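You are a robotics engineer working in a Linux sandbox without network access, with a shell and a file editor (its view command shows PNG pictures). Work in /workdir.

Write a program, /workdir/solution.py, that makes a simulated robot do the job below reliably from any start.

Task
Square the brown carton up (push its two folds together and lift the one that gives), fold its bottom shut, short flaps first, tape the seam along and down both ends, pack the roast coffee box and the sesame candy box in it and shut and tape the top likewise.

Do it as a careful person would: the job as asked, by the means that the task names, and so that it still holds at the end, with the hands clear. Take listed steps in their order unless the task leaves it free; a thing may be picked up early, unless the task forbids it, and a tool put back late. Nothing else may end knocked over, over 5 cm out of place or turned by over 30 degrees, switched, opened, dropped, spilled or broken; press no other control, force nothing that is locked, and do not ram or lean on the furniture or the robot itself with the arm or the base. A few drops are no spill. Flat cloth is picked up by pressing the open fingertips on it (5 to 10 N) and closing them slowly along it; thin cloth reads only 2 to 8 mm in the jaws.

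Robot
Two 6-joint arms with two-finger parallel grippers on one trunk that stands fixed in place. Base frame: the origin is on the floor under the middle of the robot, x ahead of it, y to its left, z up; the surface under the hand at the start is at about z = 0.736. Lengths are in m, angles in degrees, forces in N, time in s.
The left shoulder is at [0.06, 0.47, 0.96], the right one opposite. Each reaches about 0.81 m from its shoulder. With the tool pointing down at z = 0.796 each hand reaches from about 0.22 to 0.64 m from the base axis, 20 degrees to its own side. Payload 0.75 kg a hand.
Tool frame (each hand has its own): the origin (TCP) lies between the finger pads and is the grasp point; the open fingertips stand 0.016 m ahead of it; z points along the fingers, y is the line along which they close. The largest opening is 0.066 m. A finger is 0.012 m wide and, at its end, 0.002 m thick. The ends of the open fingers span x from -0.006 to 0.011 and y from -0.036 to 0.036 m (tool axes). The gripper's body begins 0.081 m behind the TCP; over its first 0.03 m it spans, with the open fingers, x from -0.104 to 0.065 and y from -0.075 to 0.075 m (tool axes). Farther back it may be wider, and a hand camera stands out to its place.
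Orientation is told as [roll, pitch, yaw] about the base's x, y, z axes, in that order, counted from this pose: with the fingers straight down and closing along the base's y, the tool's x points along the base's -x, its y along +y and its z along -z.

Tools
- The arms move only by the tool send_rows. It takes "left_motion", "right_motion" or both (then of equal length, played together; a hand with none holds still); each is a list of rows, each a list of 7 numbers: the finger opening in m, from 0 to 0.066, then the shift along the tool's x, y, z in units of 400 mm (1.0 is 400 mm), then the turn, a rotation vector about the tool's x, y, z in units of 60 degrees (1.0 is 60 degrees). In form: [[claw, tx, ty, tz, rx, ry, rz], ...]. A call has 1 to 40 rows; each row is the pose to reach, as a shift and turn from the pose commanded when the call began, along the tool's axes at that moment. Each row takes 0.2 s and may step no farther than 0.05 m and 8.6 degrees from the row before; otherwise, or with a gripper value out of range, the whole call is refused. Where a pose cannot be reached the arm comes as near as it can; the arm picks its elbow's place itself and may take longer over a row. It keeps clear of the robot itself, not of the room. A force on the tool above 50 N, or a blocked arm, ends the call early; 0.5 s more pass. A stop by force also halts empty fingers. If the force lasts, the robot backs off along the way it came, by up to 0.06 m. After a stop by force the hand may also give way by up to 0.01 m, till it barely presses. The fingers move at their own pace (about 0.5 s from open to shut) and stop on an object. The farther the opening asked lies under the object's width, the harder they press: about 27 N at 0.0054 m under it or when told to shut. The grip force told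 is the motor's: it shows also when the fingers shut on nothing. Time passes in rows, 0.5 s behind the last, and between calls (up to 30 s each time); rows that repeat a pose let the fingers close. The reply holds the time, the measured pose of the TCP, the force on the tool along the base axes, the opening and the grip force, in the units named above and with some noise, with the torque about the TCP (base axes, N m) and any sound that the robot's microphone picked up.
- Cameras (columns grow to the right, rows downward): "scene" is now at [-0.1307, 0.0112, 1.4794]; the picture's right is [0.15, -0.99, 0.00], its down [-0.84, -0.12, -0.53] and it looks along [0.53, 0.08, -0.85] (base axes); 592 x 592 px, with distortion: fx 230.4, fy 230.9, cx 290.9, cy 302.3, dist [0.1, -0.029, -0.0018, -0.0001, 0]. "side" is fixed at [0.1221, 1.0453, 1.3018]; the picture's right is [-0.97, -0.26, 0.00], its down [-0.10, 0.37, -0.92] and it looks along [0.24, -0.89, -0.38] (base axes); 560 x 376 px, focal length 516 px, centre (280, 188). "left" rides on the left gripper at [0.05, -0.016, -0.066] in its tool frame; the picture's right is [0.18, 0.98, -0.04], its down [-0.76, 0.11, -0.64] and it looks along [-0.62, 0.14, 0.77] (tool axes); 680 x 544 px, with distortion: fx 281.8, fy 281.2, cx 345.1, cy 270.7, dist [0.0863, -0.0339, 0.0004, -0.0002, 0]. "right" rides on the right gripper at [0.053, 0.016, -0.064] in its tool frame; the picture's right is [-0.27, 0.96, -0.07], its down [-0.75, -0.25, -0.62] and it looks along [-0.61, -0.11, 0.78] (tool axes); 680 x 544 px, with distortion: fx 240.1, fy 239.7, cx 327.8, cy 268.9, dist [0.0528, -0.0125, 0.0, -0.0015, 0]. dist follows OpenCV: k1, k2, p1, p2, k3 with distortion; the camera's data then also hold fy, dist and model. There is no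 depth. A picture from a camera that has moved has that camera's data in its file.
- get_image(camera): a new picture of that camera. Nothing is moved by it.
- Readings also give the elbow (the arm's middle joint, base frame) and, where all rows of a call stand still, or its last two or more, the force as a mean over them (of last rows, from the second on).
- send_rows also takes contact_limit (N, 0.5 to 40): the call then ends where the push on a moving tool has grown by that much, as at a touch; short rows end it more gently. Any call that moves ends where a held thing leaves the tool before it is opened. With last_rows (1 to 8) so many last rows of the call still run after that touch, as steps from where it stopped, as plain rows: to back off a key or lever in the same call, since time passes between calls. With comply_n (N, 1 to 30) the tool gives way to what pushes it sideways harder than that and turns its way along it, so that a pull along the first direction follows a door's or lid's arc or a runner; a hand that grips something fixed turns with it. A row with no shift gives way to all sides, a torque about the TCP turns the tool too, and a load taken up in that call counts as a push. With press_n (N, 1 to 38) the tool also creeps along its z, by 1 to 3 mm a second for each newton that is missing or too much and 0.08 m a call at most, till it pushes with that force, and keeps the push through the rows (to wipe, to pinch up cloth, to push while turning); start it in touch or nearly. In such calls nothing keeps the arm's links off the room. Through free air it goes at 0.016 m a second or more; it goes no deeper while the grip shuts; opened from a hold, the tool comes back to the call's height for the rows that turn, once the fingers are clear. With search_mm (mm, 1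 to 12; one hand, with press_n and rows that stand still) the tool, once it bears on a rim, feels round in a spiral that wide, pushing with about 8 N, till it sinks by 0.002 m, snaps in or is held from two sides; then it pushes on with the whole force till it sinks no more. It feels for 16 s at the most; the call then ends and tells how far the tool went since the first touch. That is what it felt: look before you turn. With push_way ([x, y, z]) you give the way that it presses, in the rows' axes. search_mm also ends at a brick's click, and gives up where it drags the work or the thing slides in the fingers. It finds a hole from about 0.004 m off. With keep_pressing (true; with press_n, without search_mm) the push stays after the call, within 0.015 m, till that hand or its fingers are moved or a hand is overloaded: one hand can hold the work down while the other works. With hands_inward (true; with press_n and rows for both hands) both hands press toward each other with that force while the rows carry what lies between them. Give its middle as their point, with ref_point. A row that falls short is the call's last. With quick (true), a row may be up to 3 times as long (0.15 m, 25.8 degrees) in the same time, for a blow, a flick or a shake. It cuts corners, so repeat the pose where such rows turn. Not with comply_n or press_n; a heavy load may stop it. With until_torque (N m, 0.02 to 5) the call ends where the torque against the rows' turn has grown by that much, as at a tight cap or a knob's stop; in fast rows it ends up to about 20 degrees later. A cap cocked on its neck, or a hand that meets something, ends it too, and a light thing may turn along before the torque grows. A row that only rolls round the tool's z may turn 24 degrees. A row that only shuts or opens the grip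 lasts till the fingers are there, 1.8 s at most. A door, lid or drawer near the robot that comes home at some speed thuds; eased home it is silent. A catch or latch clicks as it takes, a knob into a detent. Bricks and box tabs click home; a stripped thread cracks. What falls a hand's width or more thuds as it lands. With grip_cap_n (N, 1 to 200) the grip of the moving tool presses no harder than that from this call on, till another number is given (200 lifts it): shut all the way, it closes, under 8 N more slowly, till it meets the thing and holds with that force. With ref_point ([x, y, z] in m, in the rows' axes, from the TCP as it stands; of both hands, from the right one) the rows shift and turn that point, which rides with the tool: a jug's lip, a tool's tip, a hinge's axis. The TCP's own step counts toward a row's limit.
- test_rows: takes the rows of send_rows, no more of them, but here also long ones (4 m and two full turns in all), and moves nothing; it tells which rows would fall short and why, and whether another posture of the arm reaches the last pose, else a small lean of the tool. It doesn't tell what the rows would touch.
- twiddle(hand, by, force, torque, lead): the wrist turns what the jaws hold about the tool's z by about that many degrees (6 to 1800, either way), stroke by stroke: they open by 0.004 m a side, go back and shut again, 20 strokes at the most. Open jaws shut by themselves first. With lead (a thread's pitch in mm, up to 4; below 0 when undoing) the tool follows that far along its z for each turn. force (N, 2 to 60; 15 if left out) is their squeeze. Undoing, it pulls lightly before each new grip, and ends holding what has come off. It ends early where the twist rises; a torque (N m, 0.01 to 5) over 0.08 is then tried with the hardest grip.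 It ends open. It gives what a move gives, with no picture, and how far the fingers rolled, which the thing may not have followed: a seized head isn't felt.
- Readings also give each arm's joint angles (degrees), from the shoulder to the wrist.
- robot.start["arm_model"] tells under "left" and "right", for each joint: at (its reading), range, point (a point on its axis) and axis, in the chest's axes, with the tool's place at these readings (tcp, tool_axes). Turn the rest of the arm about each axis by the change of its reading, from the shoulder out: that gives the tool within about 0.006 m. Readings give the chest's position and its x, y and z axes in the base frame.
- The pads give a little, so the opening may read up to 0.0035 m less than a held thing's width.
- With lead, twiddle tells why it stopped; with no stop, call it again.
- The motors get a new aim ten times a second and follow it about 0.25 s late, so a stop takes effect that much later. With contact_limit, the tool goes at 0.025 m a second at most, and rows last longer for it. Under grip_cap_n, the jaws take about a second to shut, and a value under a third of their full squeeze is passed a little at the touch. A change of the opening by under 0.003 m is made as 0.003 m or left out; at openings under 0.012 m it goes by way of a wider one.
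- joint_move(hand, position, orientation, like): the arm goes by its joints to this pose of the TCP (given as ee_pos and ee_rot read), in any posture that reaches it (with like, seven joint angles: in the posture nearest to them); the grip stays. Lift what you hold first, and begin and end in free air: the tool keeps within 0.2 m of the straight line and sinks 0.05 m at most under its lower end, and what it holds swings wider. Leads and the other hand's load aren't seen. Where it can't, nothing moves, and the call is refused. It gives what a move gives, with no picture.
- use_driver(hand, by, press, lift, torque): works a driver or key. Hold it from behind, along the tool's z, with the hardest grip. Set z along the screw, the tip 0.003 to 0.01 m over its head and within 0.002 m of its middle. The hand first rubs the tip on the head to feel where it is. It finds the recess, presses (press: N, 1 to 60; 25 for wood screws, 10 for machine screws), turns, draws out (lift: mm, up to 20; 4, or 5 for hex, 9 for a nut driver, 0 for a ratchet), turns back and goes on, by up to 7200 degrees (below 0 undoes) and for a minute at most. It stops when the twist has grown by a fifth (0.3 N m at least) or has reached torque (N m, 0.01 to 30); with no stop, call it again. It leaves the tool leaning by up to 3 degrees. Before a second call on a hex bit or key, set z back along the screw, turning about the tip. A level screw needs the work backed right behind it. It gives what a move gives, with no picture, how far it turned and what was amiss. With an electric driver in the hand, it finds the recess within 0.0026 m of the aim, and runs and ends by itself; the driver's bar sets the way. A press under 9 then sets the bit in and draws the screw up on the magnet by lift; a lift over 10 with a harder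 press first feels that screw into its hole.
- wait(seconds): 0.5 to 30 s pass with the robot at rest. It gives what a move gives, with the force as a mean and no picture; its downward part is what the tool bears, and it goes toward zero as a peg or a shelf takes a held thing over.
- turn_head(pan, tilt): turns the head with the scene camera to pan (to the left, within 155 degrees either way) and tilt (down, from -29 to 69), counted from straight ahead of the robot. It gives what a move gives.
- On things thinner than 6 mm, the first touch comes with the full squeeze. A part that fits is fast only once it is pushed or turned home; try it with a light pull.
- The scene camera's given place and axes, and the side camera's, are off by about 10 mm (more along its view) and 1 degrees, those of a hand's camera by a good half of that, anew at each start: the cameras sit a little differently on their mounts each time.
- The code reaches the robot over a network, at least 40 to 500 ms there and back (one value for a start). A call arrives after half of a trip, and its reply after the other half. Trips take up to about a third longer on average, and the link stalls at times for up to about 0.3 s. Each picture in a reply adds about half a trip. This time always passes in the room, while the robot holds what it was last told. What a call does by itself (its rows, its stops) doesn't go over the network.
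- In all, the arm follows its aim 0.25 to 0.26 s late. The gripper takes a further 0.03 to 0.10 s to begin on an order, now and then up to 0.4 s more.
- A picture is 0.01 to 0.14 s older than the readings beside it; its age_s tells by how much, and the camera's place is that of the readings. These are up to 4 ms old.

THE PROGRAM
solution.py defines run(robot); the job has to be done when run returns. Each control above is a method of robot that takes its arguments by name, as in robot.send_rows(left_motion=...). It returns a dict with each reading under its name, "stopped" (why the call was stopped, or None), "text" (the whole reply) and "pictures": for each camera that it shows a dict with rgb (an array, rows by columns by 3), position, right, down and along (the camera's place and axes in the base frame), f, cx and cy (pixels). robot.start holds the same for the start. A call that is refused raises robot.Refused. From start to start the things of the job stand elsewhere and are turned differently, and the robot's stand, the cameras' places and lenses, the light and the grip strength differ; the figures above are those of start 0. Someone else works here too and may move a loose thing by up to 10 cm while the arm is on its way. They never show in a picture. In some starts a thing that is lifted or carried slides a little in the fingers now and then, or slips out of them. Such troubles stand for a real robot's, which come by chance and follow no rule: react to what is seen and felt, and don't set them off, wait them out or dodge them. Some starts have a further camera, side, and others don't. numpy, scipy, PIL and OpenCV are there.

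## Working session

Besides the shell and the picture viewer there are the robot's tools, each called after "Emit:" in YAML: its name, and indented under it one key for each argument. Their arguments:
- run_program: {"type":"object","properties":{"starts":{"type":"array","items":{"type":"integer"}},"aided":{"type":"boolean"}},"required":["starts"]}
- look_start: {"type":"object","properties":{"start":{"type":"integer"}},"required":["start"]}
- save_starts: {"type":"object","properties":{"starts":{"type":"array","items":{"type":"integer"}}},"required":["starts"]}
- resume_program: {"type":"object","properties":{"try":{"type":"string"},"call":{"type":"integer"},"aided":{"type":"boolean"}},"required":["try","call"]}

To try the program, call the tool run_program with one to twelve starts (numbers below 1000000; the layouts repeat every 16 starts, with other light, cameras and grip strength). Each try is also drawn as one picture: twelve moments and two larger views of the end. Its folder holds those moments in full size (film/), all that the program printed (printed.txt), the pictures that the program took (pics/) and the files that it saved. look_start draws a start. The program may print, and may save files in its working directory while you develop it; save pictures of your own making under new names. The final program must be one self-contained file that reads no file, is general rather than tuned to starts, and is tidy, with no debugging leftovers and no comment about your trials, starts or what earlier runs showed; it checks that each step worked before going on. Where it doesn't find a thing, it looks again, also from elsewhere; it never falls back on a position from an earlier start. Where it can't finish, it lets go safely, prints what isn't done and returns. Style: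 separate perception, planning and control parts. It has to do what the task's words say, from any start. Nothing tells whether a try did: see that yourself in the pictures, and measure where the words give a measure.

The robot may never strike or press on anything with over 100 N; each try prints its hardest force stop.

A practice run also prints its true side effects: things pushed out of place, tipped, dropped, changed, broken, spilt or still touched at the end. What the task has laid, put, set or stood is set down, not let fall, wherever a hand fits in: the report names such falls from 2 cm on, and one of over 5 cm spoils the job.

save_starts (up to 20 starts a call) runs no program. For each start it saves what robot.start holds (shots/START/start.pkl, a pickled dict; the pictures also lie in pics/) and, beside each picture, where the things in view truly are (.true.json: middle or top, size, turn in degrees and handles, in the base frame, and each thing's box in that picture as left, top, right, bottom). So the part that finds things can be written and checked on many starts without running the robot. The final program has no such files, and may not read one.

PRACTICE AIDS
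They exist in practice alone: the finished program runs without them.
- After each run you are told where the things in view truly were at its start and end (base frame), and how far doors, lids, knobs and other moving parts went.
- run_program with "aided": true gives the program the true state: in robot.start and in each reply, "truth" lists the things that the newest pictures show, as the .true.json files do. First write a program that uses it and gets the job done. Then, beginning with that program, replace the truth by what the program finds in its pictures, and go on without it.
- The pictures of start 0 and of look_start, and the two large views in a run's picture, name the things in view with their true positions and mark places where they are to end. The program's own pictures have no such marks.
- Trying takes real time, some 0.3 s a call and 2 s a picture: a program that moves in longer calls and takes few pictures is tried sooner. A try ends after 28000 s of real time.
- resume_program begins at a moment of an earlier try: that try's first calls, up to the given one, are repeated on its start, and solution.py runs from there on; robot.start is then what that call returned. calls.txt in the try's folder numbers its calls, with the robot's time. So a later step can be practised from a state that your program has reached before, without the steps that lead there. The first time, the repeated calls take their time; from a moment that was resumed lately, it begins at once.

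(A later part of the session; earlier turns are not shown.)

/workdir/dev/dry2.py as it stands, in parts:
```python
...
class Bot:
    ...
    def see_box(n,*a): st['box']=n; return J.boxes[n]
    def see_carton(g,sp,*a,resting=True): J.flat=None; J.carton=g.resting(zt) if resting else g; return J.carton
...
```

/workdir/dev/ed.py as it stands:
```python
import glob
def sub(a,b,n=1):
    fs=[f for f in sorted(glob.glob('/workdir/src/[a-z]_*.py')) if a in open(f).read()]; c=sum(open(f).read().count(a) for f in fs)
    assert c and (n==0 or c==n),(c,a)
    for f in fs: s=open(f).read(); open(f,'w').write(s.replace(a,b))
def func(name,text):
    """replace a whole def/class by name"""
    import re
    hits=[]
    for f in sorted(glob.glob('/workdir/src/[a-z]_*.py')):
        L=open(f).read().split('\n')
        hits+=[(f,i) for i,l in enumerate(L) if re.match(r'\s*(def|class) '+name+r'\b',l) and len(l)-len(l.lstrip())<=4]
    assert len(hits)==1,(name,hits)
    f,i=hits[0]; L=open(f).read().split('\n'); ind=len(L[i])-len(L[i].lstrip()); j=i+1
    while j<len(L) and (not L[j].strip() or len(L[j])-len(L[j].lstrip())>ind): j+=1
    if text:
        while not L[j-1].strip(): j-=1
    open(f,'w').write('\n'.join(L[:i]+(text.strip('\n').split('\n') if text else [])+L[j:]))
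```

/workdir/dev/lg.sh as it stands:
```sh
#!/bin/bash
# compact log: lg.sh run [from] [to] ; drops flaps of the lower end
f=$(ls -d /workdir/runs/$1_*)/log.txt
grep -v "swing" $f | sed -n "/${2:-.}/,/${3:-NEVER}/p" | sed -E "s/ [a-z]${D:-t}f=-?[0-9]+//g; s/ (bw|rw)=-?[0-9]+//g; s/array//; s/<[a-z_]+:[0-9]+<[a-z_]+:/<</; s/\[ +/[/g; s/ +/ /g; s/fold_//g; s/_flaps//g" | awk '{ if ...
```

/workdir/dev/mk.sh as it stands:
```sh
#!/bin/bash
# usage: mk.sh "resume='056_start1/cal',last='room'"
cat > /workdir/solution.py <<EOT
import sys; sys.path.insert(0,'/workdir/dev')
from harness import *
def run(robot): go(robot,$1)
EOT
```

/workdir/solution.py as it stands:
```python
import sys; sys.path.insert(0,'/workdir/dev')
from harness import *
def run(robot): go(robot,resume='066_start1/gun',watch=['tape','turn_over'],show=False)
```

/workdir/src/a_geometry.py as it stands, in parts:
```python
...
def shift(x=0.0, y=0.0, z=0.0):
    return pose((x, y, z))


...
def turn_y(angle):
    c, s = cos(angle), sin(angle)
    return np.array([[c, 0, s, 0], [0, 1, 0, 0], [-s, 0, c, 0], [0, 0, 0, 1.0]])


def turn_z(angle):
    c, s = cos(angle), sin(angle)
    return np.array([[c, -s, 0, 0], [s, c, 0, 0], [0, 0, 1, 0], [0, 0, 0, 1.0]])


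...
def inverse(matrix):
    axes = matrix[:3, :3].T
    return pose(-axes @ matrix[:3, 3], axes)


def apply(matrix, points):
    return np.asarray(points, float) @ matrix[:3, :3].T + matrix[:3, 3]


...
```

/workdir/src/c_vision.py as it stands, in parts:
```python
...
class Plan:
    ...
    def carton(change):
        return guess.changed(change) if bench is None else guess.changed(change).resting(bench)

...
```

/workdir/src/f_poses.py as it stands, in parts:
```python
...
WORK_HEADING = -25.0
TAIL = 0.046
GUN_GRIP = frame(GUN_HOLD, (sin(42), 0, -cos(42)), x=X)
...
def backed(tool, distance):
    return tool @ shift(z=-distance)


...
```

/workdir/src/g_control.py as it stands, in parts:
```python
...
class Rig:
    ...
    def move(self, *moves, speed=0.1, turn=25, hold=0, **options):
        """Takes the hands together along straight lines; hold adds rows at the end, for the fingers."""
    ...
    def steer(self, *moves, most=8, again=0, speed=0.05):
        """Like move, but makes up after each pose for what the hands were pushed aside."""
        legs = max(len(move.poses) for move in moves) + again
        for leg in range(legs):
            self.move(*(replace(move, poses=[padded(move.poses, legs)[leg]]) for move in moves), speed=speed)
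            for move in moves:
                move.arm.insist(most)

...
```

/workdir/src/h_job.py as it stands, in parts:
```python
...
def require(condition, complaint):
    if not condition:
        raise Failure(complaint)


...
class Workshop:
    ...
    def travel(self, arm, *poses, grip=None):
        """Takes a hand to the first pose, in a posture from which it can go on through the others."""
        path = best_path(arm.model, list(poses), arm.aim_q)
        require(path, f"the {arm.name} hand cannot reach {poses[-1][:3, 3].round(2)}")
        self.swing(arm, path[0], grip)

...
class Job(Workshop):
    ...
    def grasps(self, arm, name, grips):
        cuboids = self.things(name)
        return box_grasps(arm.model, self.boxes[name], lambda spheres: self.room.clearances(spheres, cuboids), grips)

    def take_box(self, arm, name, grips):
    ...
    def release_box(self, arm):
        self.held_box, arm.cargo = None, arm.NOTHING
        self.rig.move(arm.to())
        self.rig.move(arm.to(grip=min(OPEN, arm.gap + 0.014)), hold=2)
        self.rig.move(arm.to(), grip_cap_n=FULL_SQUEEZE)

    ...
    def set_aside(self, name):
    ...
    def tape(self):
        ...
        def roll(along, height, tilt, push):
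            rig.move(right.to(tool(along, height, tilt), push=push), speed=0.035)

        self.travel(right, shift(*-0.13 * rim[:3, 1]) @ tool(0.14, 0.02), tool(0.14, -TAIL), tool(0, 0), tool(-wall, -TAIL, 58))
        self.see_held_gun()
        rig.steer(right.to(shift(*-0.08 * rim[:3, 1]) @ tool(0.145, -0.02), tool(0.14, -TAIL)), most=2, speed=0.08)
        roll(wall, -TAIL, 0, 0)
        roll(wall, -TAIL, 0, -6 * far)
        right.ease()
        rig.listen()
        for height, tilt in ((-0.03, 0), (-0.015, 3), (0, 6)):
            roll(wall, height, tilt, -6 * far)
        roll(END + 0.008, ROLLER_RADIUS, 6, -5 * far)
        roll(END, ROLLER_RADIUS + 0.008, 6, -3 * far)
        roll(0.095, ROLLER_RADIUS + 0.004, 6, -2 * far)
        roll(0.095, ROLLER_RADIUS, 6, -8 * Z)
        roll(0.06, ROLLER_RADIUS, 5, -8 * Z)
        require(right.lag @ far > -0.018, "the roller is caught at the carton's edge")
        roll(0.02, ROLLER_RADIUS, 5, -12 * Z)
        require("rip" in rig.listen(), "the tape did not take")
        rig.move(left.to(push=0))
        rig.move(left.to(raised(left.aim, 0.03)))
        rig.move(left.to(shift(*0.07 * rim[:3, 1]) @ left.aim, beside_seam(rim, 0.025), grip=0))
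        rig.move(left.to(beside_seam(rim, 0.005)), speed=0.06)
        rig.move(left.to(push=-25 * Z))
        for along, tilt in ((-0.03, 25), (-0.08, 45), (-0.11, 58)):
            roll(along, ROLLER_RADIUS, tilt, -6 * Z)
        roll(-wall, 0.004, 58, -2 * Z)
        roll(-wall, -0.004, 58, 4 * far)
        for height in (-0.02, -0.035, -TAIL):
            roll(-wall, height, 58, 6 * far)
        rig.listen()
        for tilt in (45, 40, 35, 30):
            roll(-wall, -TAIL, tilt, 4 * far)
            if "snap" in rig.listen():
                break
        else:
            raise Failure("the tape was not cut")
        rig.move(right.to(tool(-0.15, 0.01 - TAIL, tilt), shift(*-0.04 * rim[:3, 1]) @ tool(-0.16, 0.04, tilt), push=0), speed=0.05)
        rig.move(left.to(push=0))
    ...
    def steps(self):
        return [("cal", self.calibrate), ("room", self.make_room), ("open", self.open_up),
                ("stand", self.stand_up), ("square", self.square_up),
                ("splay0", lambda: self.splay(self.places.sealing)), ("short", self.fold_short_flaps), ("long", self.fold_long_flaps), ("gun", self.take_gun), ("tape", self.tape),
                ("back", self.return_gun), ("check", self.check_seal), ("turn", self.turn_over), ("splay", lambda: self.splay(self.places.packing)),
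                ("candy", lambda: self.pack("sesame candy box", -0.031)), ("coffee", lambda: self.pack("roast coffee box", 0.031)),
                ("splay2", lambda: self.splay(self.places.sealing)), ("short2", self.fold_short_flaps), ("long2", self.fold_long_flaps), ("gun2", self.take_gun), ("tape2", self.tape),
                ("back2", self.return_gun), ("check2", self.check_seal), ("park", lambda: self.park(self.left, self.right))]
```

```bash
cd /workdir && dev/lg.sh 067 "== tape" "== back" | sed -E 's/ (lbf|rbf|lw)=-?[0-9]+//g; s/r \[[^]]*\] //; s/roll:[0-9]+<//' | cut -c1-200; dev/lg.sh 067 "== candy" | sed -E 's/ (lbf|rbf|lw)=-?[0-9]+//g' | cut -c1-200
```

```text
== tape ; (([358, -117, 868]), -28.0, 90) bbf=90 fbf=90 true[142 -131 16]
283 see_held_gun [tape:479] in hand [1 1 0] [0.6 -8.9 0.6] erhandle [-2 0 2] sup [0.64] 0.3s
 284 452s [tape:480] lag[-1 -1 1] F[-8 -3 -7] g21.9 nose[145 -80 -21] ; (([358, -117, 868]), -28.0, 90) bbf=90 fbf=90 true[151 -82 -24]
 286 454s [tape:480] lag[0 -1 1] F[-9 -6 -8] g21.9 nose[140 -1 -47] ; (([358, -117, 868]), -28.0, 90) bbf=90 fbf=90 true[143 -4 -49]
 288 455s [tape:481] lag[1 0 0] F[10 5 -1] g21.9 nose[126 -1 -46] ; (([358, -117, 868]), -28.0, 90) bbf=90 fbf=90 true[130 -4 -49]
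 heard 290 rip
 290 456s [tape:482] lag[8 -7 0] F[14 3 -1] g22.2 nose[112 3 -46] ; (([358, -117, 868]), -28.0, 90) bbf=90 fbf=90 true[124 1 -50]
 292 458s [tape:486] lag[8 -11 3] F[-6 -8 -8] g22.2 nose[111 6 -32] ; (([358, -117, 868]), -28.0, 90) bbf=90 fbf=90 true[124 1 -36]
 294 459s [tape:486] lag[8 -12 0] F[4 -2 -8] g22.2 nose[111 6 -14] ; (([358, -117, 868]), -28.0, 90) bbf=90 fbf=90 true[123 3 -18]
 296 460s [tape:486] lag[9 -12 -3] F[7 0 -4] g22.2 nose[110 8 4] ; (([358, -117, 868]), -28.0, 90) bbf=90 fbf=90 true[121 6 3]
 298 462s [tape:487] lag[15 -16 -3] F[-5 -3 -9] g21.9 nose[97 10 15] ; (([358, -117, 868]), -28.0, 90) bbf=90 fbf=90 true[99 8 13]
 300 463s [tape:488] lag[10 -12 -3] F[0 0 -8] g21.9 nose[95 7 23] ; (([358, -117, 868]), -28.0, 90) bbf=90 fbf=90 true[101 5 21]
 302 464s [tape:489] lag[7 -6 1] F[10 6 0] g21.9 nose[83 2 16] ; (([358, -117, 868]), -28.0, 90) bbf=90 fbf=90 true[86 -1 13]
 heard 304 snap, rip
 304 465s [tape:490] lag[3 -5 -3] F[1 2 9] g21.9 nose[90 5 15] ; (([358, -117, 868]), -28.0, 90) bbf=90 fbf=90 true[90 -1 14]
 heard 306 rip
 306 467s [tape:491] lag[-4 3 -3] F[7 4 6] g21.9 nose[68 0 15] ; (([358, -117, 868]), -28.0, 90) bbf=90 fbf=90 true[68 -3 13]
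 heard 308 rip
 308 469s [tape:493] lag[-7 4 -3] F[5 3 9] g21.9 nose[31 0 15] ; (([358, -117, 868]), -28.0, 90) bbf=90 fbf=90 true[33 -4 13]
 310 471s [tape:495] l [334 -26 943] lag[1 3 -3] F[2 -2 -2] g66.0 ; (([357, -118, 868]), -28.0, 90) bbf=90 fbf=90 true[33 -4 13]
 312 472s [tape:496] l [332 -25 970] lag[3 3 -1] F[0 0 -3] g66.0 ; (([357, -118, 868]), -28.0, 90) bbf=90 fbf=90 true[33 -4 13]
 314 476s [tape:497] l [410 20 958] lag[-1 2 -1] F[-5 4 0] g0.0 ; (([357, -118, 868]), -28.0, 90) bbf=90 fbf=90 true[33 -4 13]
 316 477s [tape:498] l [408 21 937] lag[0 1 0] F[1 -2 4] g0.0 ; (([357, -118, 868]), -28.0, 90) bbf=90 fbf=90 true[33 -4 13]
 318 479s [tape:499] l [409 21 936] lag[0 1 1] F[4 -4 19] g0.0 ; (([357, -117, 868]), -28.0, 90) bbf=90 fbf=90 true[31 -4 13]
 heard 320 rip, rip
 320 483s [tape:501] lag[-3 2 -1] F[0 0 4] g21.9 nose[-26 0 14] ; (([358, -117, 868]), -28.0, 90) bbf=90 fbf=90 true[-22 -5 13]
 heard 322 rip, rip
 322 487s [tape:501] lag[0 -1 0] F[0 -7 0] g21.9 nose[-81 0 11] ; (([358, -117, 868]), -28.0, 90) bbf=90 fbf=90 true[-74 -5 13]
 heard 324 rip, rip
 324 490s [tape:501] lag[0 0 1] F[1 -9 0] g21.9 nose[-111 0 10] ; (([358, -117, 868]), -28.0, 90) bbf=90 fbf=90 true[-105 -5 12]
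 326 492s [tape:502] lag[4 -2 1] F[1 -8 -4] g21.9 nose[-131 1 2] ; (([358, -117, 868]), -28.0, 90) bbf=90 fbf=90 true[-128 -4 2]
 328 493s [tape:503] lag[2 -4 -6] F[-5 5 3] g21.9 nose[-127 8 4] ; (([358, -117, 868]), -28.0, 90) bbf=90 fbf=90 true[-126 -1 3]
 330 494s [tape:505] lag[3 -5 -17] F[-9 6 8] g21.9 nose[-126 12 2] ; (([362, -116, 868]), -27.0, 90) bbf=90 fbf=90 true[-123 -3 4]
 332 495s [tape:505] lag[8 -8 -24] F[-6 6 7] g21.9 nose[-130 16 -4] ; (([362, -116, 868]), -27.0, 90) bbf=90 fbf=90 true[-127 -4 -24]
 334 496s [tape:505] lag[-9 1 2] F[-6 4 -1] g23.1 nose[-117 2 -46] ; (([363, -117, 868]), -27.0, 90) bbf=90 fbf=90 true[-128 -9 -59]
 heard 336 snap
 336 498s [tape:508] lag[-9 2 1] F[-3 10 -4] g23.1 nose[-116 0 -46] ; (([363, -117, 868]), -27.0, 90) bbf=90 fbf=90 true[-129 -11 -55]
 338 502s [tape:513] lag[1 0 -2] F[0 0 -8] g22.2 nose[-162 -40 42] ; (([363, -117, 868]), -27.0, 90) bbf=90 fbf=90 true[-168 -45 36]
 340 504s [tape:514] l [412 23 939] lag[-3 -1 -2] F[2 -1 -3] g0.0 ; (([363, -116, 868]), -27.0, 90) bbf=90 fbf=90 true[-165 -44 36]
 342 506s [tape:515] l [396 88 1010] lag[2 2 -1] F[6 -3 0] g0.0 ; (([363, -116, 868]), -27.0, 90) bbf=90 fbf=90 true[-165 -44 36]
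done tape: call 344 t=507
== back

== candy
400 see_box [pack:555] sesame [0.529 0.468 0.742] -1 err [5 0 -1] -1.4 size [-3 -2 -1] sup [1.0, 1.0] 0.1s
404 see_box [take_box:161<pack:558] sesame [0.528 0.467 0.742] -0 err [4 -1 0] -0.9 size [0 0 0] sup [0.99, 0.77] 0.3s
 405 611s [take_box:169<pack:558] l [541 470 813] lag[-1 -3 1] F[-6 0 1] g66.0
 406 612s [take_box:169<pack:558] l [550 467 774] lag[0 -1 1] F[-6 0 1] g66.0
 407 614s [take_box:170<pack:558] l [553 467 775] lag[-3 -1 0] F[-4 1 3] g50.7
 408 615s [take_box:174<pack:558] l [552 467 816] lag[-2 -1 -1] F[0 0 -4] g50.7
411 see_carton [pack:565] [0.383 0.062 0.794] h-24.9 tilt0 c91 [0 2 -48 -9] err [2 0 1][5 0 1][3 0 0][3 -1 0] | bbf=90 fbf=90 sup [0.99] 0.2s
 412 622s [pack:566] l [369 40 961] lag[5 2 2] F[1 -1 2] g50.7
 413 624s [pack:566] l [373 41 892] lag[0 1 1] F[0 -2 2] g50.7
 414 625s [pack:566] l [373 41 844] lag[0 1 -1] F[0 -1 1] g50.7
 415 626s [pack:566] l [349 57 834] lag[-3 -2 -1] F[6 -6 -2] g50.7
 416 628s [pack:566] l [346 57 783] lag[0 -2 0] F[1 1 4] g50.7
 417 629s [release_box:178<pack:568] l [346 56 783] lag[0 -1 0] F[0 1 5] g50.7
 418 631s [release_box:179<pack:568] l [346 57 783] lag[0 -2 1] F[-1 1 1] g64.8
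 419 632s [release_box:180<pack:568] l [346 57 783] lag[-1 -2 0] F[0 1 0] g64.8
 420 635s [pack:569] l [375 42 977] lag[-1 0 -3] F[-1 0 -2] g64.8
done candy: call 421 t=636
== coffee
423 see_box [pack:555] roast [0.348 0.375 0.742] 159 err [3 -1 -2] -3.1 size [-6 -4 -5] sup [0.95, 0.88] 0.2s
427 see_box [take_box:161<pack:558] roast [0.35 0.378 0.742] 162 err [5 2 0] -0.5 size [0 -2 -1] sup [0.81, 0.83] 0.3s
 428 645s [take_box:169<pack:558] l [360 376 832] lag[2 -2 1] F[-2 0 2] g64.8
 429 646s [take_box:169<pack:558] l [374 372 798] lag[-3 -1 -3] F[-3 0 2] g64.8
 430 648s [take_box:170<pack:558] l [373 371 796] lag[-2 0 -1] F[-3 1 2] g52.8
 431 650s [take_box:174<pack:558] l [373 371 836] lag[-2 0 -1] F[-1 0 -5] g52.8
434 see_carton [pack:565] [0.383 0.061 0.794] h-25.0 tilt0 c91 [-3 3 -48 -9] err [1 0 1][5 -1 1][3 -1 0][3 0 0] | bbf=90 fbf=90 sup [0.93] 0.2s
 435 657s [pack:566] l [371 40 981] lag[3 1 2] F[2 -2 0] g52.8
 436 658s [pack:566] l [372 40 913] lag[2 1 0] F[0 -2 0] g52.8
 437 660s [pack:566] l [374 41 861] lag[0 0 2] F[0 -1 0] g52.8
 438 661s [pack:566] l [407 30 855] lag[-5 -2 -2] F[-8 8 -2] g52.8
 439 663s [pack:566] l [425 20 844] lag[-23 8 -41] F[3 -1 24] g52.8
FAIL coffee Failure('the roast coffee box does not go in') 439 [581, 567, 19]
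```

View /workdir/runs/067_start1/film.png

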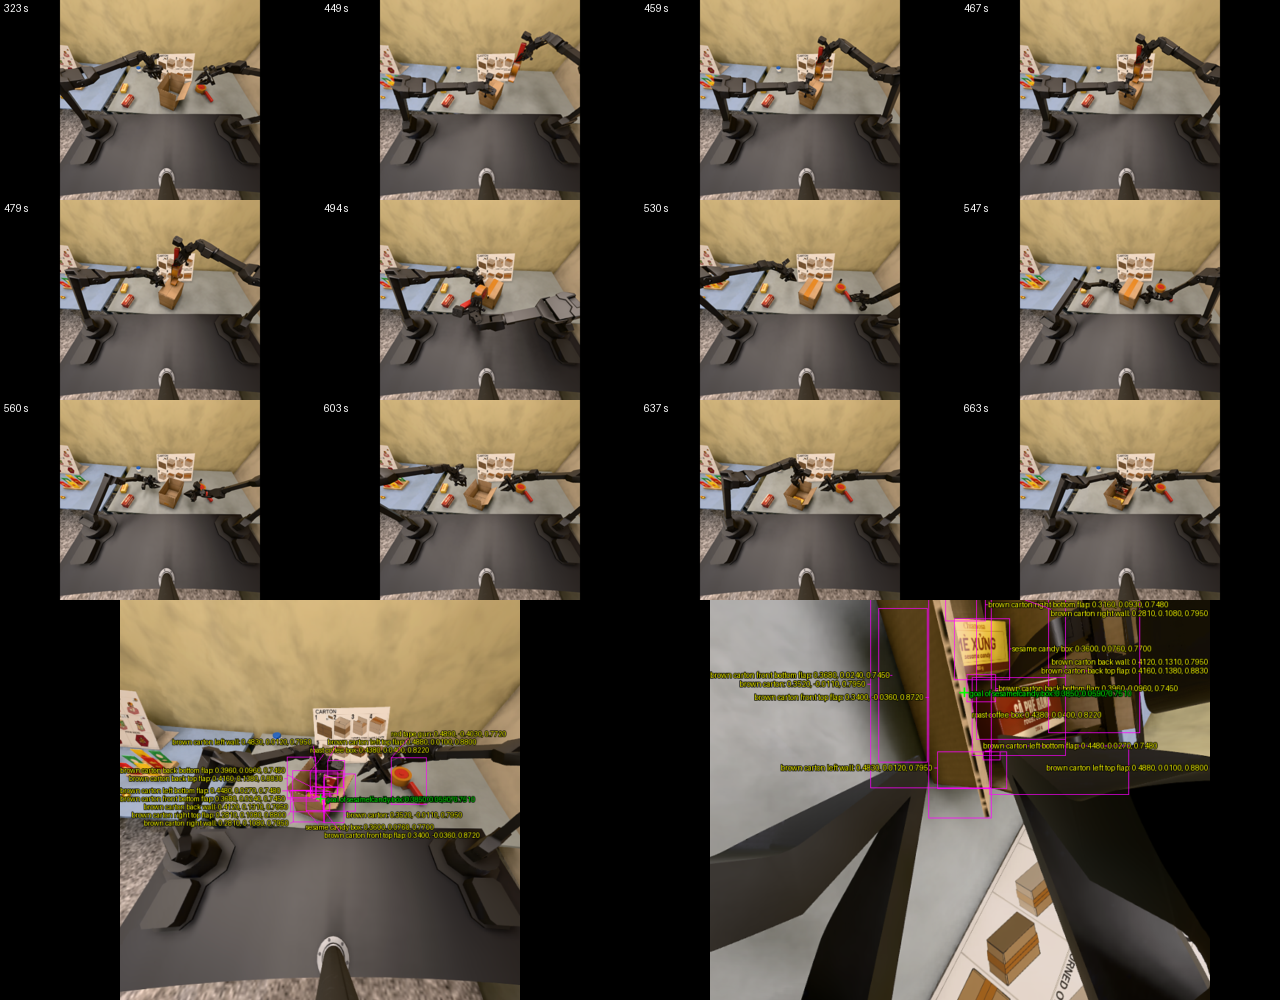

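```bash
cd /workdir/dev && python3 - <<'EOF'
from ed import *
sub('''        for height, tilt in ((-0.03, 0), (-0.015, 3), (0, 6)):
            roll(wall, height, tilt, -6 * far)
        roll(END + 0.008, ROLLER_RADIUS, 6, -5 * far)
        roll(END, ROLLER_RADIUS + 0.008, 6, -3 * far)
        roll(0.095, ROLLER_RADIUS + 0.004, 6, -2 * far)
        roll(0.095, ROLLER_RADIUS, 6, -8 * Z)
        roll(0.06, ROLLER_RADIUS, 5, -8 * Z)
        require(right.lag @ far > -0.018, "the roller is caught at the carton's edge")
''','''        roll(wall, -0.012, 6, -6 * far)
        on_wall = roller()[0]
        for height in np.arange(-0.004, 0.03, 0.003):
            roll(wall - 0.004, height, 6, -6 * far)
            if roller()[0] < on_wall - 0.009:
                break
        roll(0.085, ROLLER_RADIUS, 6, -8 * Z)
        require(roller()[2] > 0.004, "the roller is caught at the carton's edge")
''')
sub('''        for along, tilt in ((-0.03, 25), (-0.08, 45), (-0.11, 58)):
            roll(along, ROLLER_RADIUS, tilt, -6 * Z)
        roll(-wall, 0.004, 58, -2 * Z)
        roll(-wall, -0.004, 58, 4 * far)
        for height in (-0.02, -0.035, -TAIL):
            roll(-wall, height, 58, 6 * far)
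''','''        for along, tilt in ((-0.03, 25), (-0.08, 45), (-0.105, 58)):
            roll(along, ROLLER_RADIUS, tilt, -6 * Z)
        on_top = roller()[2]
        for along in np.arange(-0.111, -0.14, -0.003):
            roll(along, 0, 58, -6 * Z)
            if roller()[2] < on_top - 0.015:
                break
        roll(-wall, -0.022, 58, 4 * far)
        roll(-wall, -TAIL, 58, 6 * far)
''')
sub('''            rig.move(right.to(tool(along, height, tilt), push=push), speed=0.035)
''','''            rig.move(right.to(tool(along, height, tilt), push=push), speed=0.035)

        def roller():
            return apply(inverse(rim) @ right.pose, right.cargo.nose)
''')
sub("TAIL = 0.046","TAIL = 0.043")
func('pack','''
    def pack(self, name, along, lean):
        """Sets a box crosswise in the carton; far from the middle it has to lean, for the hand to fit in."""
        rig, left = self.rig, self.left
        self.see_box(name)
        if not self.grasps(left, name, PACKING_GRIPS):
            self.set_aside(name)
        self.take_box(left, name, PACKING_GRIPS)
        box, grip = self.held_box

        def tool(height, along=0.0, lean=0):
            height += 2 * CARD - HALF_SHUT + box.size[1] / 2 * sin(lean)
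            return self.carton.middle @ shift(along, 0, height) @ turn_y(lean) @ turn_z(90) @ grip

        self.travel(left, tool(0.2), tool(0.03), tool(0, along, lean))
        self.see_carton(self.carton, OPEN_SPREAD)
        entry = max(along, 0)
        rig.steer(left.to(*(tool(height, entry) for height in (0.18, 0.13, 0.085, 0.03)), tool(0.012, along, lean), tool(0, along, lean)),
                  most=2, speed=0.07)
        require(abs(left.lag[2]) < 0.008, f"the {name} does not go in")
        self.release_box(left)
        rig.move(left.to(backed(left.aim, 0.035), tool(0.08, entry), tool(0.19, entry)), speed=0.08)
''')
sub('''("candy", lambda: self.pack("sesame candy box", -0.031)), ("coffee", lambda: self.pack("roast coffee box", 0.031)),''','''("coffee", lambda: self.pack("roast coffee box", -0.065, 17)), ("candy", lambda: self.pack("sesame candy box", 0.017, 0)),''')
EOF
cat dry2.py; python3 dry2.py 1 2>&1 | tail -30 | cut -c1-200; cd /workdir; dev/mk.sh "resume='066_start1/gun',watch=['tape'],show=False"
```

```text
"""kinematic dry run with ideal perception"""
from lib import *
import lib,traceback
class Bot:
    class Refused(Exception): pass
def dry(k,place=None,quiet=False,gun=None,first='make room',last=None):
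    t=truth(k); Bot.start=s=start(k); J=Job(Bot); R=J.rig; zt=t['roast coffee box']['foot_top_z'][0]; st=dict(rows=0,calls=0,step='',w={})
    def warn(kind,val):
        f=[f for f in traceback.extract_stack() if 'h_job' in f.filename]; key=(st['step'],kind,f[0].lineno if f[0].name!='<lambda>' else f[1].lineno); st['w'][key]=min(val,st['w'].get(key,9))
    def send(orders,**o):
        st['calls']+=1; st['rows']+=max(map(len,orders.values()))
        for rows in zip(*orders.values()):
            for a,(T,g) in zip(orders,rows):
                if norm((T-a.sent)[:3,3])>.05 or norm(rotation_between(T,a.sent))>8.6: warn('step',0)
                a.sent=T; a.grip=g; q=a.told.nearest(T,a.__dict__.get('cq',a.q))
                if q is None or a.told.margin(q)<0: warn('reach'+a.name[0],0); continue
                a.cq=q; S=arm_spheres(a.told.links(q),g)[:-7]; d=(cuboid_distances(S[:,:3],[Room.DECK])-S[:,3]).min()
                if d<0: warn('deck'+a.name[0],d)
        for a in orders: a.q=a.aim_q; a.gap=a.grip or (J.boxes[st['box']].size[1] if o.get('grip_cap_n') and not J.held_box else a.gap if J.held_box else .022 if 'gun' in st['step'] else .002)
        A,B=(a.spheres(a.q) for a in R.arms); d=(norm(A[:,None,:3]-B[:,:3])-A[:,3:]-B[:,3]).min()
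        if d<-.012: warn('arms',d)
        if J.room:
          for a in orders:
            S=a.spheres(a.q); d=(cuboid_distances(S[8:30,:3],J.things('carton')+[Room.DECK-9])-S[8:30,3]).min()
            if d<-.002 and st['step'][:3] not in('gun','bac'): warn('thing'+a.name[0],d)
    R.send=send; R.wait=lambda s:None
    def see_box(n,*a): st['box']=n; return J.boxes[n]
    def see_carton(g,sp,*a,resting=True): J.flat=None; J.carton=g.resting(zt) if resting else g; return J.carton
    J.see_flat=lambda *a:J.flat; J.see_box=see_box; J.see_gun=lambda *a:J.gun; J.see_carton=see_carton; J.see_held_gun=lambda:None; J.check_seal=lambda:None; R.listen=lambda:'rip snap'
    drag=J.drag
    def dr(h,a,b): drag(h,a,b); J.flat=b
    J.drag=dr
    p=s['pictures']['scene']; v=View(p,told_camera(p)); v.hide(np.vstack([a.spheres(a.q) for a in R.arms])); J.flat=find_flat_carton([v],zt); J.survey(v,zt)
    if gun is not None: J.gun=placed((*gun[:2],zt,gun[2]))
    J.survey=lambda *a:None; J.sight.look=lambda:[v]; R.play({a:[(PARKED,OPEN,np.zeros(3))] for a in R.arms})

    t0=time.time(); res='ok'; rows={}
    for n,f in J.steps()[1:]:
        st['step']=n; r0=st['rows']
        try: f()
        except Failure as e: res=f'FAIL {n} {e} {[f.lineno for f in traceback.extract_tb(e.__traceback__) if "h_job" in f.filename]}'; break
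        rows[n]=st['rows']-r0
        if n==last: break
    print(k,J.places.sealing[0,3],J.places.opening[1,3],res,f"{st['calls']}c {st['rows']}r {time.time()-t0:.0f}s",' '.join(f'{a}:{b}@{c}={v*1e3:.0f}' for (a,b,c),v in st['w'].items()),flush=True); return J,rows
if __name__=='__main__':
    for k in sys.argv[1:]: J,rows=dry(int(k))
    print(rows)
1 0.385 0.04 ok 383c 2196r 6s 
{'room': 118, 'open': 166, 'stand': 98, 'square': 59, 'splay0': 73, 'short': 107, 'long': 164, 'gun': 49, 'tape': 214, 'back': 63, 'check': 0, 'turn': 112, 'splay': 101, 'coffee': 84, 'candy': 92, 'sp
```

Emit:
resume_program:
  try: "066_start1"
  call: 278
  aided: true

```text
start 1: the program ran to its end; ended at 467 s after 31 calls; force stops 0; side effects: gift carton back bottom is still touched; gift carton front bottom is still touched; parcel gun is still touched; picture: runs/068_start1/film.png
truly, at the start (base frame, m): brown carton middle [0.355, -0.009, 0.745], turned -109.0 degrees; roast coffee box middle [0.574, 0.076, 0.774], turned 138.0 degrees; brown carton inside top [0.313, 0.005, 0.821], turned -109.0 degrees; sesame candy box middle [0.395, 0.201, 0.764], turned 95.0 degrees; brown carton back wall middle [0.307, -0.152, 0.754], turned to 178.0 degrees (shut 90.0, open 0.0); brown carton back top flap middle [0.392, -0.18, 0.754], turned to 0.0 degrees (shut 90.0, open 0.0); brown carton back bottom flap middle [0.223, -0.123, 0.754], turned to 0.0 degrees (shut 90.0, open 0.0); brown carton front top flap middle [0.439, -0.038, 0.745], turned to 0.0 degrees (shut 90.0, open 0.0); brown carton left wall middle [0.366, 0.024, 0.751], turned to 2.0 degrees (shut 90.0, open 0.0); brown carton front bottom flap middle [0.271, 0.019, 0.745], turned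 to 0.0 degrees (shut 90.0, open 0.0); brown carton left top flap middle [0.447, -0.003, 0.751], turned to 0.0 degrees (shut 90.0, open 0.0); brown carton left bottom flap middle [0.286, 0.051, 0.751], turned to 0.0 degrees (shut 90.0, open 0.0); red tape gun middle [0.488, -0.407, 0.772], turned 14.0 degrees
truly, at the end (base frame, m): brown carton middle [0.358, -0.118, 0.869], turned -28.0 degrees; roast coffee box middle [0.35, 0.375, 0.774], turned 162.0 degrees; brown carton inside top [0.394, -0.05, 0.914], turned -28.0 degrees; sesame candy box middle [0.53, 0.465, 0.764], turned 180.0 degrees; brown carton left bottom flap middle [0.331, -0.019, 0.916], turned to 90.0 degrees (shut 90.0, open 0.0); red tape gun middle [0.527, -0.129, 1.061], turned -46.0 degrees; brown carton front bottom flap middle [0.375, -0.084, 0.92], turned to 90.3 degrees (shut 90.0, open 0.0); brown carton back bottom flap middle [0.418, -0.019, 0.92], turned to 90.3 degrees (shut 90.0, open 0.0); brown carton left wall middle [0.298, 0.001, 0.869], turned to 87.5 degrees (shut 90.0, open 0.0); brown carton back wall middle [0.436, 0.014, 0.869], turned to 92.5 degrees (shut 90.0, open 0.0); brown carton right bottom flap middle [0.462, -0.085, 0.916], turned to 90.0 degrees (shut 90.0, open 0.0); brown carton left top flap middle [0.298, 0.001, 0.784], turned to -0.0 degrees (shut 90.0, open 0.0); brown carton front top flap middle [0.358, -0.118, 0.781], turned to 0.3 degrees (shut 90.0, open 0.0); brown carton back top flap middle [0.435, 0.013, 0.781], turned to 1.4 degrees (shut 90.0, open 0.0); brown carton right wall middle [0.495, -0.105, 0.869], turned to 87.5 degrees (shut 90.0, open 0.0); carton leaflet middle [0.757, -0.111, 0.876], turned -88.0 degrees
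truly, parts that move: brown carton back wall turns from 90 (shut) to 0 (open) degrees: 178 at the start, 92.5 to 178 on the way, 92.5 at the end; brown carton back top flap turns from 90 (shut) to 0 (open) degrees: 0 at the start, 0 to 1.4 on the way, 1.4 at the end; brown carton back bottom flap turns from 90 (shut) to 0 (open) degrees: 0 at the start, 0 to 90.3 on the way, 90.3 at the end; brown carton front top flap turns from 90 (shut) to 0 (open) degrees: 0 at the start, 0 to 0.3 on the way, 0.3 at the end; brown carton left wall turns from 90 (shut) to 0 (open) degrees: 2 at the start, 2 to 87.5 on the way, 87.5 at the end; brown carton front bottom flap turns from 90 (shut) to 0 (open) degrees: 0 at the start, 0 to 90.3 on the way, 90.3 at the end; brown carton left top flap turns from 90 (shut) to 0 (open) degrees: 0 at the start, 0 to 0 on the way, -0 at the end; brown carton left bottom flap turns from 90 (shut) to 0 (open) degrees: 0 at the start, 0 to 90 on the way, 90 at the end
resumed dq [np.float64(0.0), np.float64(0.0)]
FAIL tape Failure("the roller is caught at the carton's edge") 309 [495, 19]
```

```bash
cd /workdir && dev/lg.sh 068 "== tape" "== back" | sed -E 's/ (lbf|rbf|lw|bbf|fbf)=-?[0-9]+//g; s/r \[[^]]*\] //; s/roll:[0-9]+<//' | cut -c1-200
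```

```text
== tape ; (([358, -117, 868]), -28.0, 90) true[142 -131 16]
283 see_held_gun [tape:482] in hand [1 1 0] [0.6 -9. 0.6] erhandle [-2 0 2] sup [0.64] 0.3s
 284 452s [tape:483] lag[-2 -1 1] F[-8 -3 -8] g21.9 nose[145 -79 -21] ; (([358, -117, 868]), -28.0, 90) true[148 -82 -23]
 286 454s [tape:483] lag[0 -1 2] F[-9 -6 -8] g21.9 nose[140 -1 -45] ; (([358, -117, 868]), -28.0, 90) true[144 -3 -47]
 288 455s [tape:484] lag[1 -1 -1] F[10 5 -1] g21.9 nose[125 -1 -42] ; (([358, -117, 868]), -28.0, 90) true[130 -4 -45]
 heard 290 rip
 290 456s [tape:485] lag[9 -8 0] F[14 3 -1] g22.2 nose[111 2 -43] ; (([358, -117, 868]), -28.0, 90) true[123 -2 -47]
 292 458s [tape:488] lag[8 -10 2] F[4 -2 -8] g22.2 nose[111 6 -14] ; (([358, -117, 868]), -28.0, 90) true[125 0 -16]
 294 459s [tape:491] lag[5 -8 0] F[5 -2 -9] g22.2 nose[111 5 -4] ; (([358, -117, 868]), -28.0, 90) true[125 1 -7]
 296 460s [tape:491] lag[6 -9 3] F[1 -5 -8] g22.2 nose[111 5 -4] ; (([358, -117, 868]), -28.0, 90) true[122 2 -6]
 heard 298 rip
 298 461s [tape:491] lag[6 -9 1] F[-4 -8 -8] g22.2 nose[111 5 1] ; (([358, -117, 868]), -28.0, 90) true[122 2 -1]
 300 462s [tape:491] lag[7 -10 -1] F[-6 -8 -7] g22.2 nose[108 6 6] ; (([358, -117, 868]), -28.0, 90) true[121 4 3]
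 heard 302 rip
 302 463s [tape:491] lag[9 -13 0] F[-5 -7 -7] g22.2 nose[105 8 8] ; (([358, -117, 868]), -28.0, 90) true[117 4 6]
 304 464s [tape:491] lag[9 -13 1] F[-6 -8 -8] g22.2 nose[104 7 10] ; (([358, -117, 868]), -28.0, 90) true[117 4 8]
 306 465s [tape:491] lag[11 -16 0] F[-6 -7 -7] g22.2 nose[101 9 14] ; (([358, -117, 868]), -28.0, 90) true[112 4 12]
 heard 308 rip
 308 467s [tape:494] lag[-18 16 17] F[13 4 -1] g21.9 nose[112 -12 -4] ; (([358, -117, 868]), -28.0, 90) true[122 -18 -7]
FAIL tape Failure("the roller is caught at the carton's edge") 309 [495, 19]
```

```bash
cd /workdir/dev && python3 - <<'EOF'
from ed import *
sub('''        roll(0.085, ROLLER_RADIUS, 6, -8 * Z)
        require(roller()[2] > 0.004, "the roller is caught at the carton's edge")
''','''        roll(0.108, height, 6, -5 * far)
        require(roller()[0] < on_wall - 0.012, "the roller is caught at the carton's edge")
        roll(0.095, ROLLER_RADIUS, 6, -4 * far - 4 * Z)
        roll(0.06, ROLLER_RADIUS, 5, -2 * far - 8 * Z)
''')
sub("roll(0.02, ROLLER_RADIUS, 5, -12 * Z)","roll(0.02, ROLLER_RADIUS, 5, -2 * far - 12 * Z)")
EOF
cd /workdir
```

```text
(no output)
```

Emit:
resume_program:
  try: "066_start1"
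  call: 278
  aided: true

```text
start 1: the program ran to its end; ended at 916 s after 364 calls; force stops 0; side effects: none; picture: runs/069_start1/film.png
truly, at the start (base frame, m): brown carton middle [0.355, -0.009, 0.745], turned -109.0 degrees; roast coffee box middle [0.574, 0.076, 0.774], turned 138.0 degrees; brown carton inside top [0.313, 0.005, 0.821], turned -109.0 degrees; sesame candy box middle [0.395, 0.201, 0.764], turned 95.0 degrees; brown carton back wall middle [0.307, -0.152, 0.754], turned to 178.0 degrees (shut 90.0, open 0.0); brown carton back top flap middle [0.392, -0.18, 0.754], turned to 0.0 degrees (shut 90.0, open 0.0); brown carton back bottom flap middle [0.223, -0.123, 0.754], turned to 0.0 degrees (shut 90.0, open 0.0); brown carton front top flap middle [0.439, -0.038, 0.745], turned to 0.0 degrees (shut 90.0, open 0.0); brown carton left wall middle [0.366, 0.024, 0.751], turned to 2.0 degrees (shut 90.0, open 0.0); brown carton front bottom flap middle [0.271, 0.019, 0.745], turned to 0.0 degrees (shut 90.0, open 0.0); brown carton left top flap middle [0.447, -0.003, 0.751], turned to 0.0 degrees (shut 90.0, open 0.0); brown carton left bottom flap middle [0.286, 0.051, 0.751], turned to 0.0 degrees (shut 90.0, open 0.0); red tape gun middle [0.488, -0.407, 0.772], turned 14.0 degrees
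truly, at the end (base frame, m): brown carton middle [0.359, -0.138, 0.795], turned 155.0 degrees; roast coffee box middle [0.333, -0.037, 0.781], turned 72.0 degrees; sesame candy box middle [0.406, -0.07, 0.769], turned 66.0 degrees; red tape gun middle [0.493, -0.403, 0.772], turned 13.0 degrees
truly, parts that move: brown carton back wall turns from 90 (shut) to 0 (open) degrees: 178 at the start, 92.5 to 178 on the way, 92.6 at the end; brown carton back top flap turns from 90 (shut) to 0 (open) degrees: 0 at the start, -25.7 to 90.5 on the way, 90.3 at the end; brown carton back bottom flap turns from 90 (shut) to 0 (open) degrees: 0 at the start, 0 to 90.3 on the way, 90 at the end; brown carton front top flap turns from 90 (shut) to 0 (open) degrees: 0 at the start, -82.7 to 90.3 on the way, 90.3 at the end; brown carton left wall turns from 90 (shut) to 0 (open) degrees: 2 at the start, 2 to 87.5 on the way, 87.4 at the end; brown carton front bottom flap turns from 90 (shut) to 0 (open) degrees: 0 at the start, 0 to 90.3 on the way, 90 at the end; brown carton left top flap turns from 90 (shut) to 0 (open) degrees: 0 at the start, -0.6 to 101.6 on the way, 90 at the end; brown carton left bottom flap turns from 90 (shut) to 0 (open) degrees: 0 at the start, 0 to 90 on the way, 89.7 at the end
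resumed dq [np.float64(0.0), np.float64(0.0)]
done tape: call 360 t=513
done back: call 368 t=532
done check: call 373 t=536
done turn: call 387 t=567
done splay: call 405 t=610
done coffee: call 429 t=642
done candy: call 453 t=675
done splay2: call 468 t=694
done short2: call 502 t=736
done long2: call 540 t=795
done gun2: call 550 t=812
done tape2: call 626 t=882
done back2: call 634 t=902
done check2: call 639 t=906
done park: call 642 t=916
```

```bash
cd /workdir && dev/lg.sh 069 "== tape" "== back" | sed -E 's/ [a-z]+[fw]=-?[0-9]+//g; s/r \[[^]]*\] //; s/roll:[0-9]+<//; s/ F\[[^]]*\]//; s/ g2[0-9.]+//' | cut -c1-150 | awk '/== tape2/{p=1} (p||NR>22)' | grep -v "heard [0-9]* rip" | tail -62; grep -n "snap\|crack\|thud" runs/069_start1/log.txt; ls runs/069_start1/film runs/069_start1/*.png | tr '\n' ' '
```

```text
 322 479s [tape:503] l [407 21 937] lag[1 1 0] g0.0 ; (([357, -118, 868]), -28.0, 90) true[20 0 14]
 324 481s [tape:504] l [408 21 937] lag[1 1 0] g0.0 ; (([357, -117, 868]), -28.0, 90) true[22 -1 13]
 326 485s [tape:506] lag[-3 1 -2] nose[-26 1 14] ; (([357, -117, 868]), -28.0, 90) true[-20 -4 13]
 328 490s [tape:506] lag[-2 0 0] nose[-79 0 11] ; (([357, -117, 868]), -28.0, 90) true[-74 -4 11]
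 330 492s [tape:506] lag[0 0 1] nose[-106 -2 9] ; (([357, -117, 868]), -28.0, 90) true[-99 -6 12]
 332 493s [tape:509] lag[1 -1 -1] nose[-111 2 2] ; (([357, -117, 868]), -28.0, 90) true[-101 -4 13]
 334 494s [tape:509] lag[-1 0 -2] nose[-113 1 3] ; (([357, -117, 868]), -28.0, 90) true[-101 -4 13]
 336 495s [tape:509] lag[-3 -1 -3] nose[-115 2 3] ; (([357, -117, 868]), -28.0, 90) true[-104 -4 11]
 338 496s [tape:509] lag[-5 0 -3] nose[-116 2 3] ; (([357, -117, 868]), -28.0, 90) true[-105 -4 12]
 340 497s [tape:509] lag[-4 1 -2] nose[-119 1 2] ; (([357, -117, 868]), -28.0, 90) true[-109 -6 11]
 342 498s [tape:509] lag[-3 1 -3] nose[-123 1 3] ; (([357, -117, 868]), -28.0, 90) true[-113 -5 11]
 344 499s [tape:509] lag[-2 -1 -2] nose[-128 2 2] ; (([357, -117, 868]), -28.0, 90) true[-119 -5 11]
 346 500s [tape:509] lag[3 -1 9] nose[-138 -3 -12] ; (([357, -117, 868]), -28.0, 90) true[-136 -7 -14]
 348 501s [tape:512] lag[-2 -1 -1] nose[-125 3 -21] ; (([358, -117, 868]), -28.0, 90) true[-129 -8 -29]
 350 502s [tape:513] lag[-6 0 3] nose[-119 1 -45] ; (([358, -117, 868]), -28.0, 90) true[-129 -6 -59]
 heard 352 snap
 352 505s [tape:516] lag[-6 2 1] nose[-118 -1 -43] ; (([358, -117, 868]), -28.0, 90) true[-129 -8 -54]
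 354 508s [tape:521] lag[-1 0 -1] nose[-160 -39 41] ; (([358, -117, 868]), -28.0, 90) true[-162 -42 35]
 356 510s [tape:522] l [409 19 939] lag[0 3 -2] g0.0 ; (([358, -118, 868]), -28.0, 90) true[-163 -43 34]
 358 512s [tape:523] l [398 89 1008] lag[0 2 1] g0.0 ; (([358, -118, 868]), -28.0, 90) true[-163 -43 34]
done tape: call 360 t=513
== back
== tape2 ; (([359, -137, 794]), 155.0, 90) true[141 -131 18]
555 see_held_gun [tape:482] in hand [-1 0 -2] [0.6 -8.9 -0. ] erhandle [-2 -1 1] sup [0.73] 0.2s
 556 824s [tape:483] lag[-1 -2 2] nose[144 -79 -22] ; (([359, -137, 794]), 155.0, 90) true[147 -81 -23]
 558 826s [tape:483] lag[1 -1 1] nose[139 0 -44] ; (([359, -137, 794]), 155.0, 90) true[140 -2 -43]
 560 827s [tape:484] lag[0 1 0] nose[127 -2 -43] ; (([359, -137, 794]), 155.0, 90) true[128 -4 -43]
 562 828s [tape:485] lag[8 -6 1] nose[113 1 -43] ; (([359, -137, 794]), 155.0, 90) true[124 -2 -44]
 564 830s [tape:488] lag[7 -9 2] nose[113 4 -14] ; (([359, -137, 794]), 155.0, 90) true[124 1 -14]
 566 831s [tape:491] lag[4 -7 -1] nose[113 3 -3] ; (([359, -137, 794]), 155.0, 90) true[123 0 -3]
 568 832s [tape:491] lag[6 -8 -4] nose[111 6 3] ; (([359, -137, 794]), 155.0, 90) true[122 3 3]
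 570 833s [tape:491] lag[8 -10 -6] nose[109 8 8] ; (([359, -137, 794]), 155.0, 90) true[120 4 7]
 572 834s [tape:491] lag[8 -10 -5] nose[107 7 11] ; (([359, -137, 794]), 155.0, 90) true[119 4 10]
 574 835s [tape:491] lag[13 -15 -7] nose[99 11 15] ; (([359, -137, 794]), 155.0, 90) true[94 10 14]
 576 836s [tape:494] lag[16 -16 -7] nose[82 11 15] ; (([359, -137, 794]), 155.0, 90) true[82 7 14]
 578 837s [tape:496] lag[13 -13 -3] nose[74 8 15] ; (([359, -137, 794]), 155.0, 90) true[74 4 14]
 580 839s [tape:497] lag[4 -4 -3] nose[54 4 15] ; (([359, -137, 794]), 155.0, 90) true[53 0 14]
 582 841s [tape:498] lag[2 -4 -3] nose[16 4 15] ; (([359, -137, 794]), 155.0, 90) true[17 2 14]
 584 843s [tape:500] l [327 -41 870] lag[1 3 -6] g65.7 ; (([359, -137, 794]), 155.0, 90) true[15 1 14]
 586 844s [tape:501] l [327 -41 896] lag[1 3 -2] g65.7 ; (([359, -137, 794]), 155.0, 90) true[15 1 14]
 588 848s [tape:502] l [397 7 882] lag[0 1 0] g0.0 ; (([359, -137, 794]), 155.0, 90) true[17 2 14]
 590 849s [tape:503] l [396 7 863] lag[1 1 -1] g0.0 ; (([359, -137, 794]), 155.0, 90) true[17 2 14]
 592 852s [tape:504] l [396 7 862] lag[1 1 0] g0.0 ; (([359, -137, 794]), 155.0, 90) true[14 1 14]
 594 856s [tape:506] lag[-2 2 -2] nose[-27 0 15] ; (([359, -137, 794]), 155.0, 90) true[-26 -4 14]
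 596 860s [tape:506] lag[-1 0 0] nose[-80 -1 12] ; (([359, -137, 794]), 155.0, 90) true[-77 -5 13]
 598 862s [tape:506] lag[-1 0 0] nose[-105 -1 11] ; (([359, -137, 794]), 155.0, 90) true[-102 -7 13]
 600 864s [tape:509] lag[0 -1 -4] nose[-111 2 4] ; (([359, -137, 794]), 155.0, 90) true[-103 -5 14]
 602 864s [tape:509] lag[-2 0 -3] nose[-112 2 3] ; (([359, -137, 794]), 155.0, 90) true[-103 -4 13]
 604 865s [tape:509] lag[-3 0 -3] nose[-113 2 3] ; (([359, -137, 794]), 155.0, 90) true[-104 -4 13]
 606 866s [tape:509] lag[-2 0 -2] nose[-118 1 2] ; (([359, -137, 794]), 155.0, 90) true[-108 -5 13]
 608 867s [tape:509] lag[-3 0 -1] nose[-119 1 2] ; (([359, -137, 794]), 155.0, 90) true[-108 -4 14]
 610 868s [tape:509] lag[-3 1 -1] nose[-123 0 1] ; (([359, -137, 794]), 155.0, 90) true[-113 -6 14]
 612 869s [tape:509] lag[5 0 7] nose[-136 -3 -10] ; (([359, -137, 794]), 155.0, 90) true[-138 -7 -13]
 614 870s [tape:512] lag[-3 1 3] nose[-123 0 -24] ; (([359, -137, 794]), 155.0, 90) true[-130 -4 -32]
 616 872s [tape:513] lag[-7 1 4] nose[-118 0 -45] ; (([359, -137, 794]), 155.0, 90) true[-129 -2 -57]
 heard 618 snap
 618 874s [tape:516] lag[-6 3 2] nose[-118 -2 -43] ; (([359, -137, 794]), 155.0, 90) true[-130 -6 -52]
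 620 877s [tape:521] lag[1 -1 -1] nose[-162 -40 41] ; (([359, -137, 794]), 155.0, 90) true[-169 -44 35]
 622 879s [tape:522] l [397 6 865] lag[-1 2 -3] g0.0 ; (([359, -137, 794]), 155.0, 90) true[-169 -44 35]
 624 881s [tape:523] l [383 75 933] lag[0 1 1] g0.0 ; (([359, -137, 794]), 155.0, 90) true[-169 -44 35]
done tape2: call 626 t=882
== back2
85:  heard 352 snap
339:  heard 616 rip, snap, rip
342:  heard 618 snap
runs/069_start1/film.png runs/069_start1/v283_held_gun.png runs/069_start1/v370_carton.png runs/069_start1/v377_carton.png runs/069_start1/v386_carton.png runs/069_start1/v393_carton.png runs/069_start1/v404_carton.png runs/069_start1/v407_box.png runs/069_start1/v411_box.png runs/069_start1/v418_carton.png runs/069_start1/v431_box.png runs/069_start1/v435_box.png runs/069_start1/v442_carton.png runs/069_start1/v459_carton.png runs/069_start1/v467_carton.png runs/069_start1/v472_carton.png runs/069_start1/v506_carton.png runs/069_start1/v520_carton.png runs/069_start1/v539_carton.png runs/069_start1/v544_gun.png runs/069_start1/v555_held_gun.png runs/069_start1/v636_carton.png  runs/069_start1/film: 00_440s.png 01_485s.png 02_512s.png 03_736s.png 04_826s.png 05_837s.png 06_845s.png 07_862s.png 08_866s.png 09_874s.png 10_881s.png 11_916s.png 
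```

```bash
cd /workdir && ls runs/069_start1/pics/*.png | tail -4; ls runs/069_start1/pics/*.png | grep -n "36[0-9]\|37[0-9]\|42[0-9]\|44[0-9]\|45[0-9]" | tr '\n' ' '; cat dev/mont.py
```

```text
runs/069_start1/pics/668_scene.png
runs/069_start1/pics/670_scene.png
runs/069_start1/pics/681_scene.png
runs/069_start1/pics/683_scene.png
20:runs/069_start1/pics/361_scene.png 21:runs/069_start1/pics/363_scene.png 22:runs/069_start1/pics/365_scene.png 23:runs/069_start1/pics/367_scene.png 24:runs/069_start1/pics/369_scene.png 25:runs/069_start1/pics/371_scene.png 26:runs/069_start1/pics/373_scene.png 27:runs/069_start1/pics/375_scene.png 28:runs/069_start1/pics/377_scene.png 29:runs/069_start1/pics/379_scene.png 44:runs/069_start1/pics/421_scene.png 49:runs/069_start1/pics/448_scene.png 50:runs/069_start1/pics/451_scene.png 51:runs/069_start1/pics/454_scene.png 52:runs/069_start1/pics/455_left.png #!/usr/bin/env python3
"""mont.py out cols width files... (suffix :r = rotate 180, :x0,y0,x1,y1 = crop)"""
import sys,cv2,numpy as np,os
out,cols,w=sys.argv[1],int(sys.argv[2]),int(sys.argv[3]); T=[]
crop=os.environ.get('CROP')
for f in sys.argv[4:]:
    parts=f.split(':'); im=cv2.imread(parts[0])
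    if crop and len(parts)==1: parts.append(crop)
    for o in parts[1:]:
        if o=='r': im=im[::-1,::-1]
        elif o: x0,y0,x1,y1=map(int,o.split(',')); im=im[y0:y1,x0:x1]
    s=w/im.shape[1]; im=cv2.resize(im,(w,int(im.shape[0]*s)),interpolation=cv2.INTER_CUBIC if s>1 else cv2.INTER_AREA)
    cv2.putText(im,os.path.basename(parts[0])[:-4],(3,14),0,0.5,(0,0,255),1); T.append(im)
h=max(t.shape[0] for t in T); T=[np.pad(t,((0,h-t.shape[0]),(0,0),(0,0))) for t in T]
while len(T)%cols: T.append(T[0]*0)
cv2.imwrite(out,np.vstack([np.hstack(T[i:i+cols]) for i in range(0,len(T),cols)]))
```

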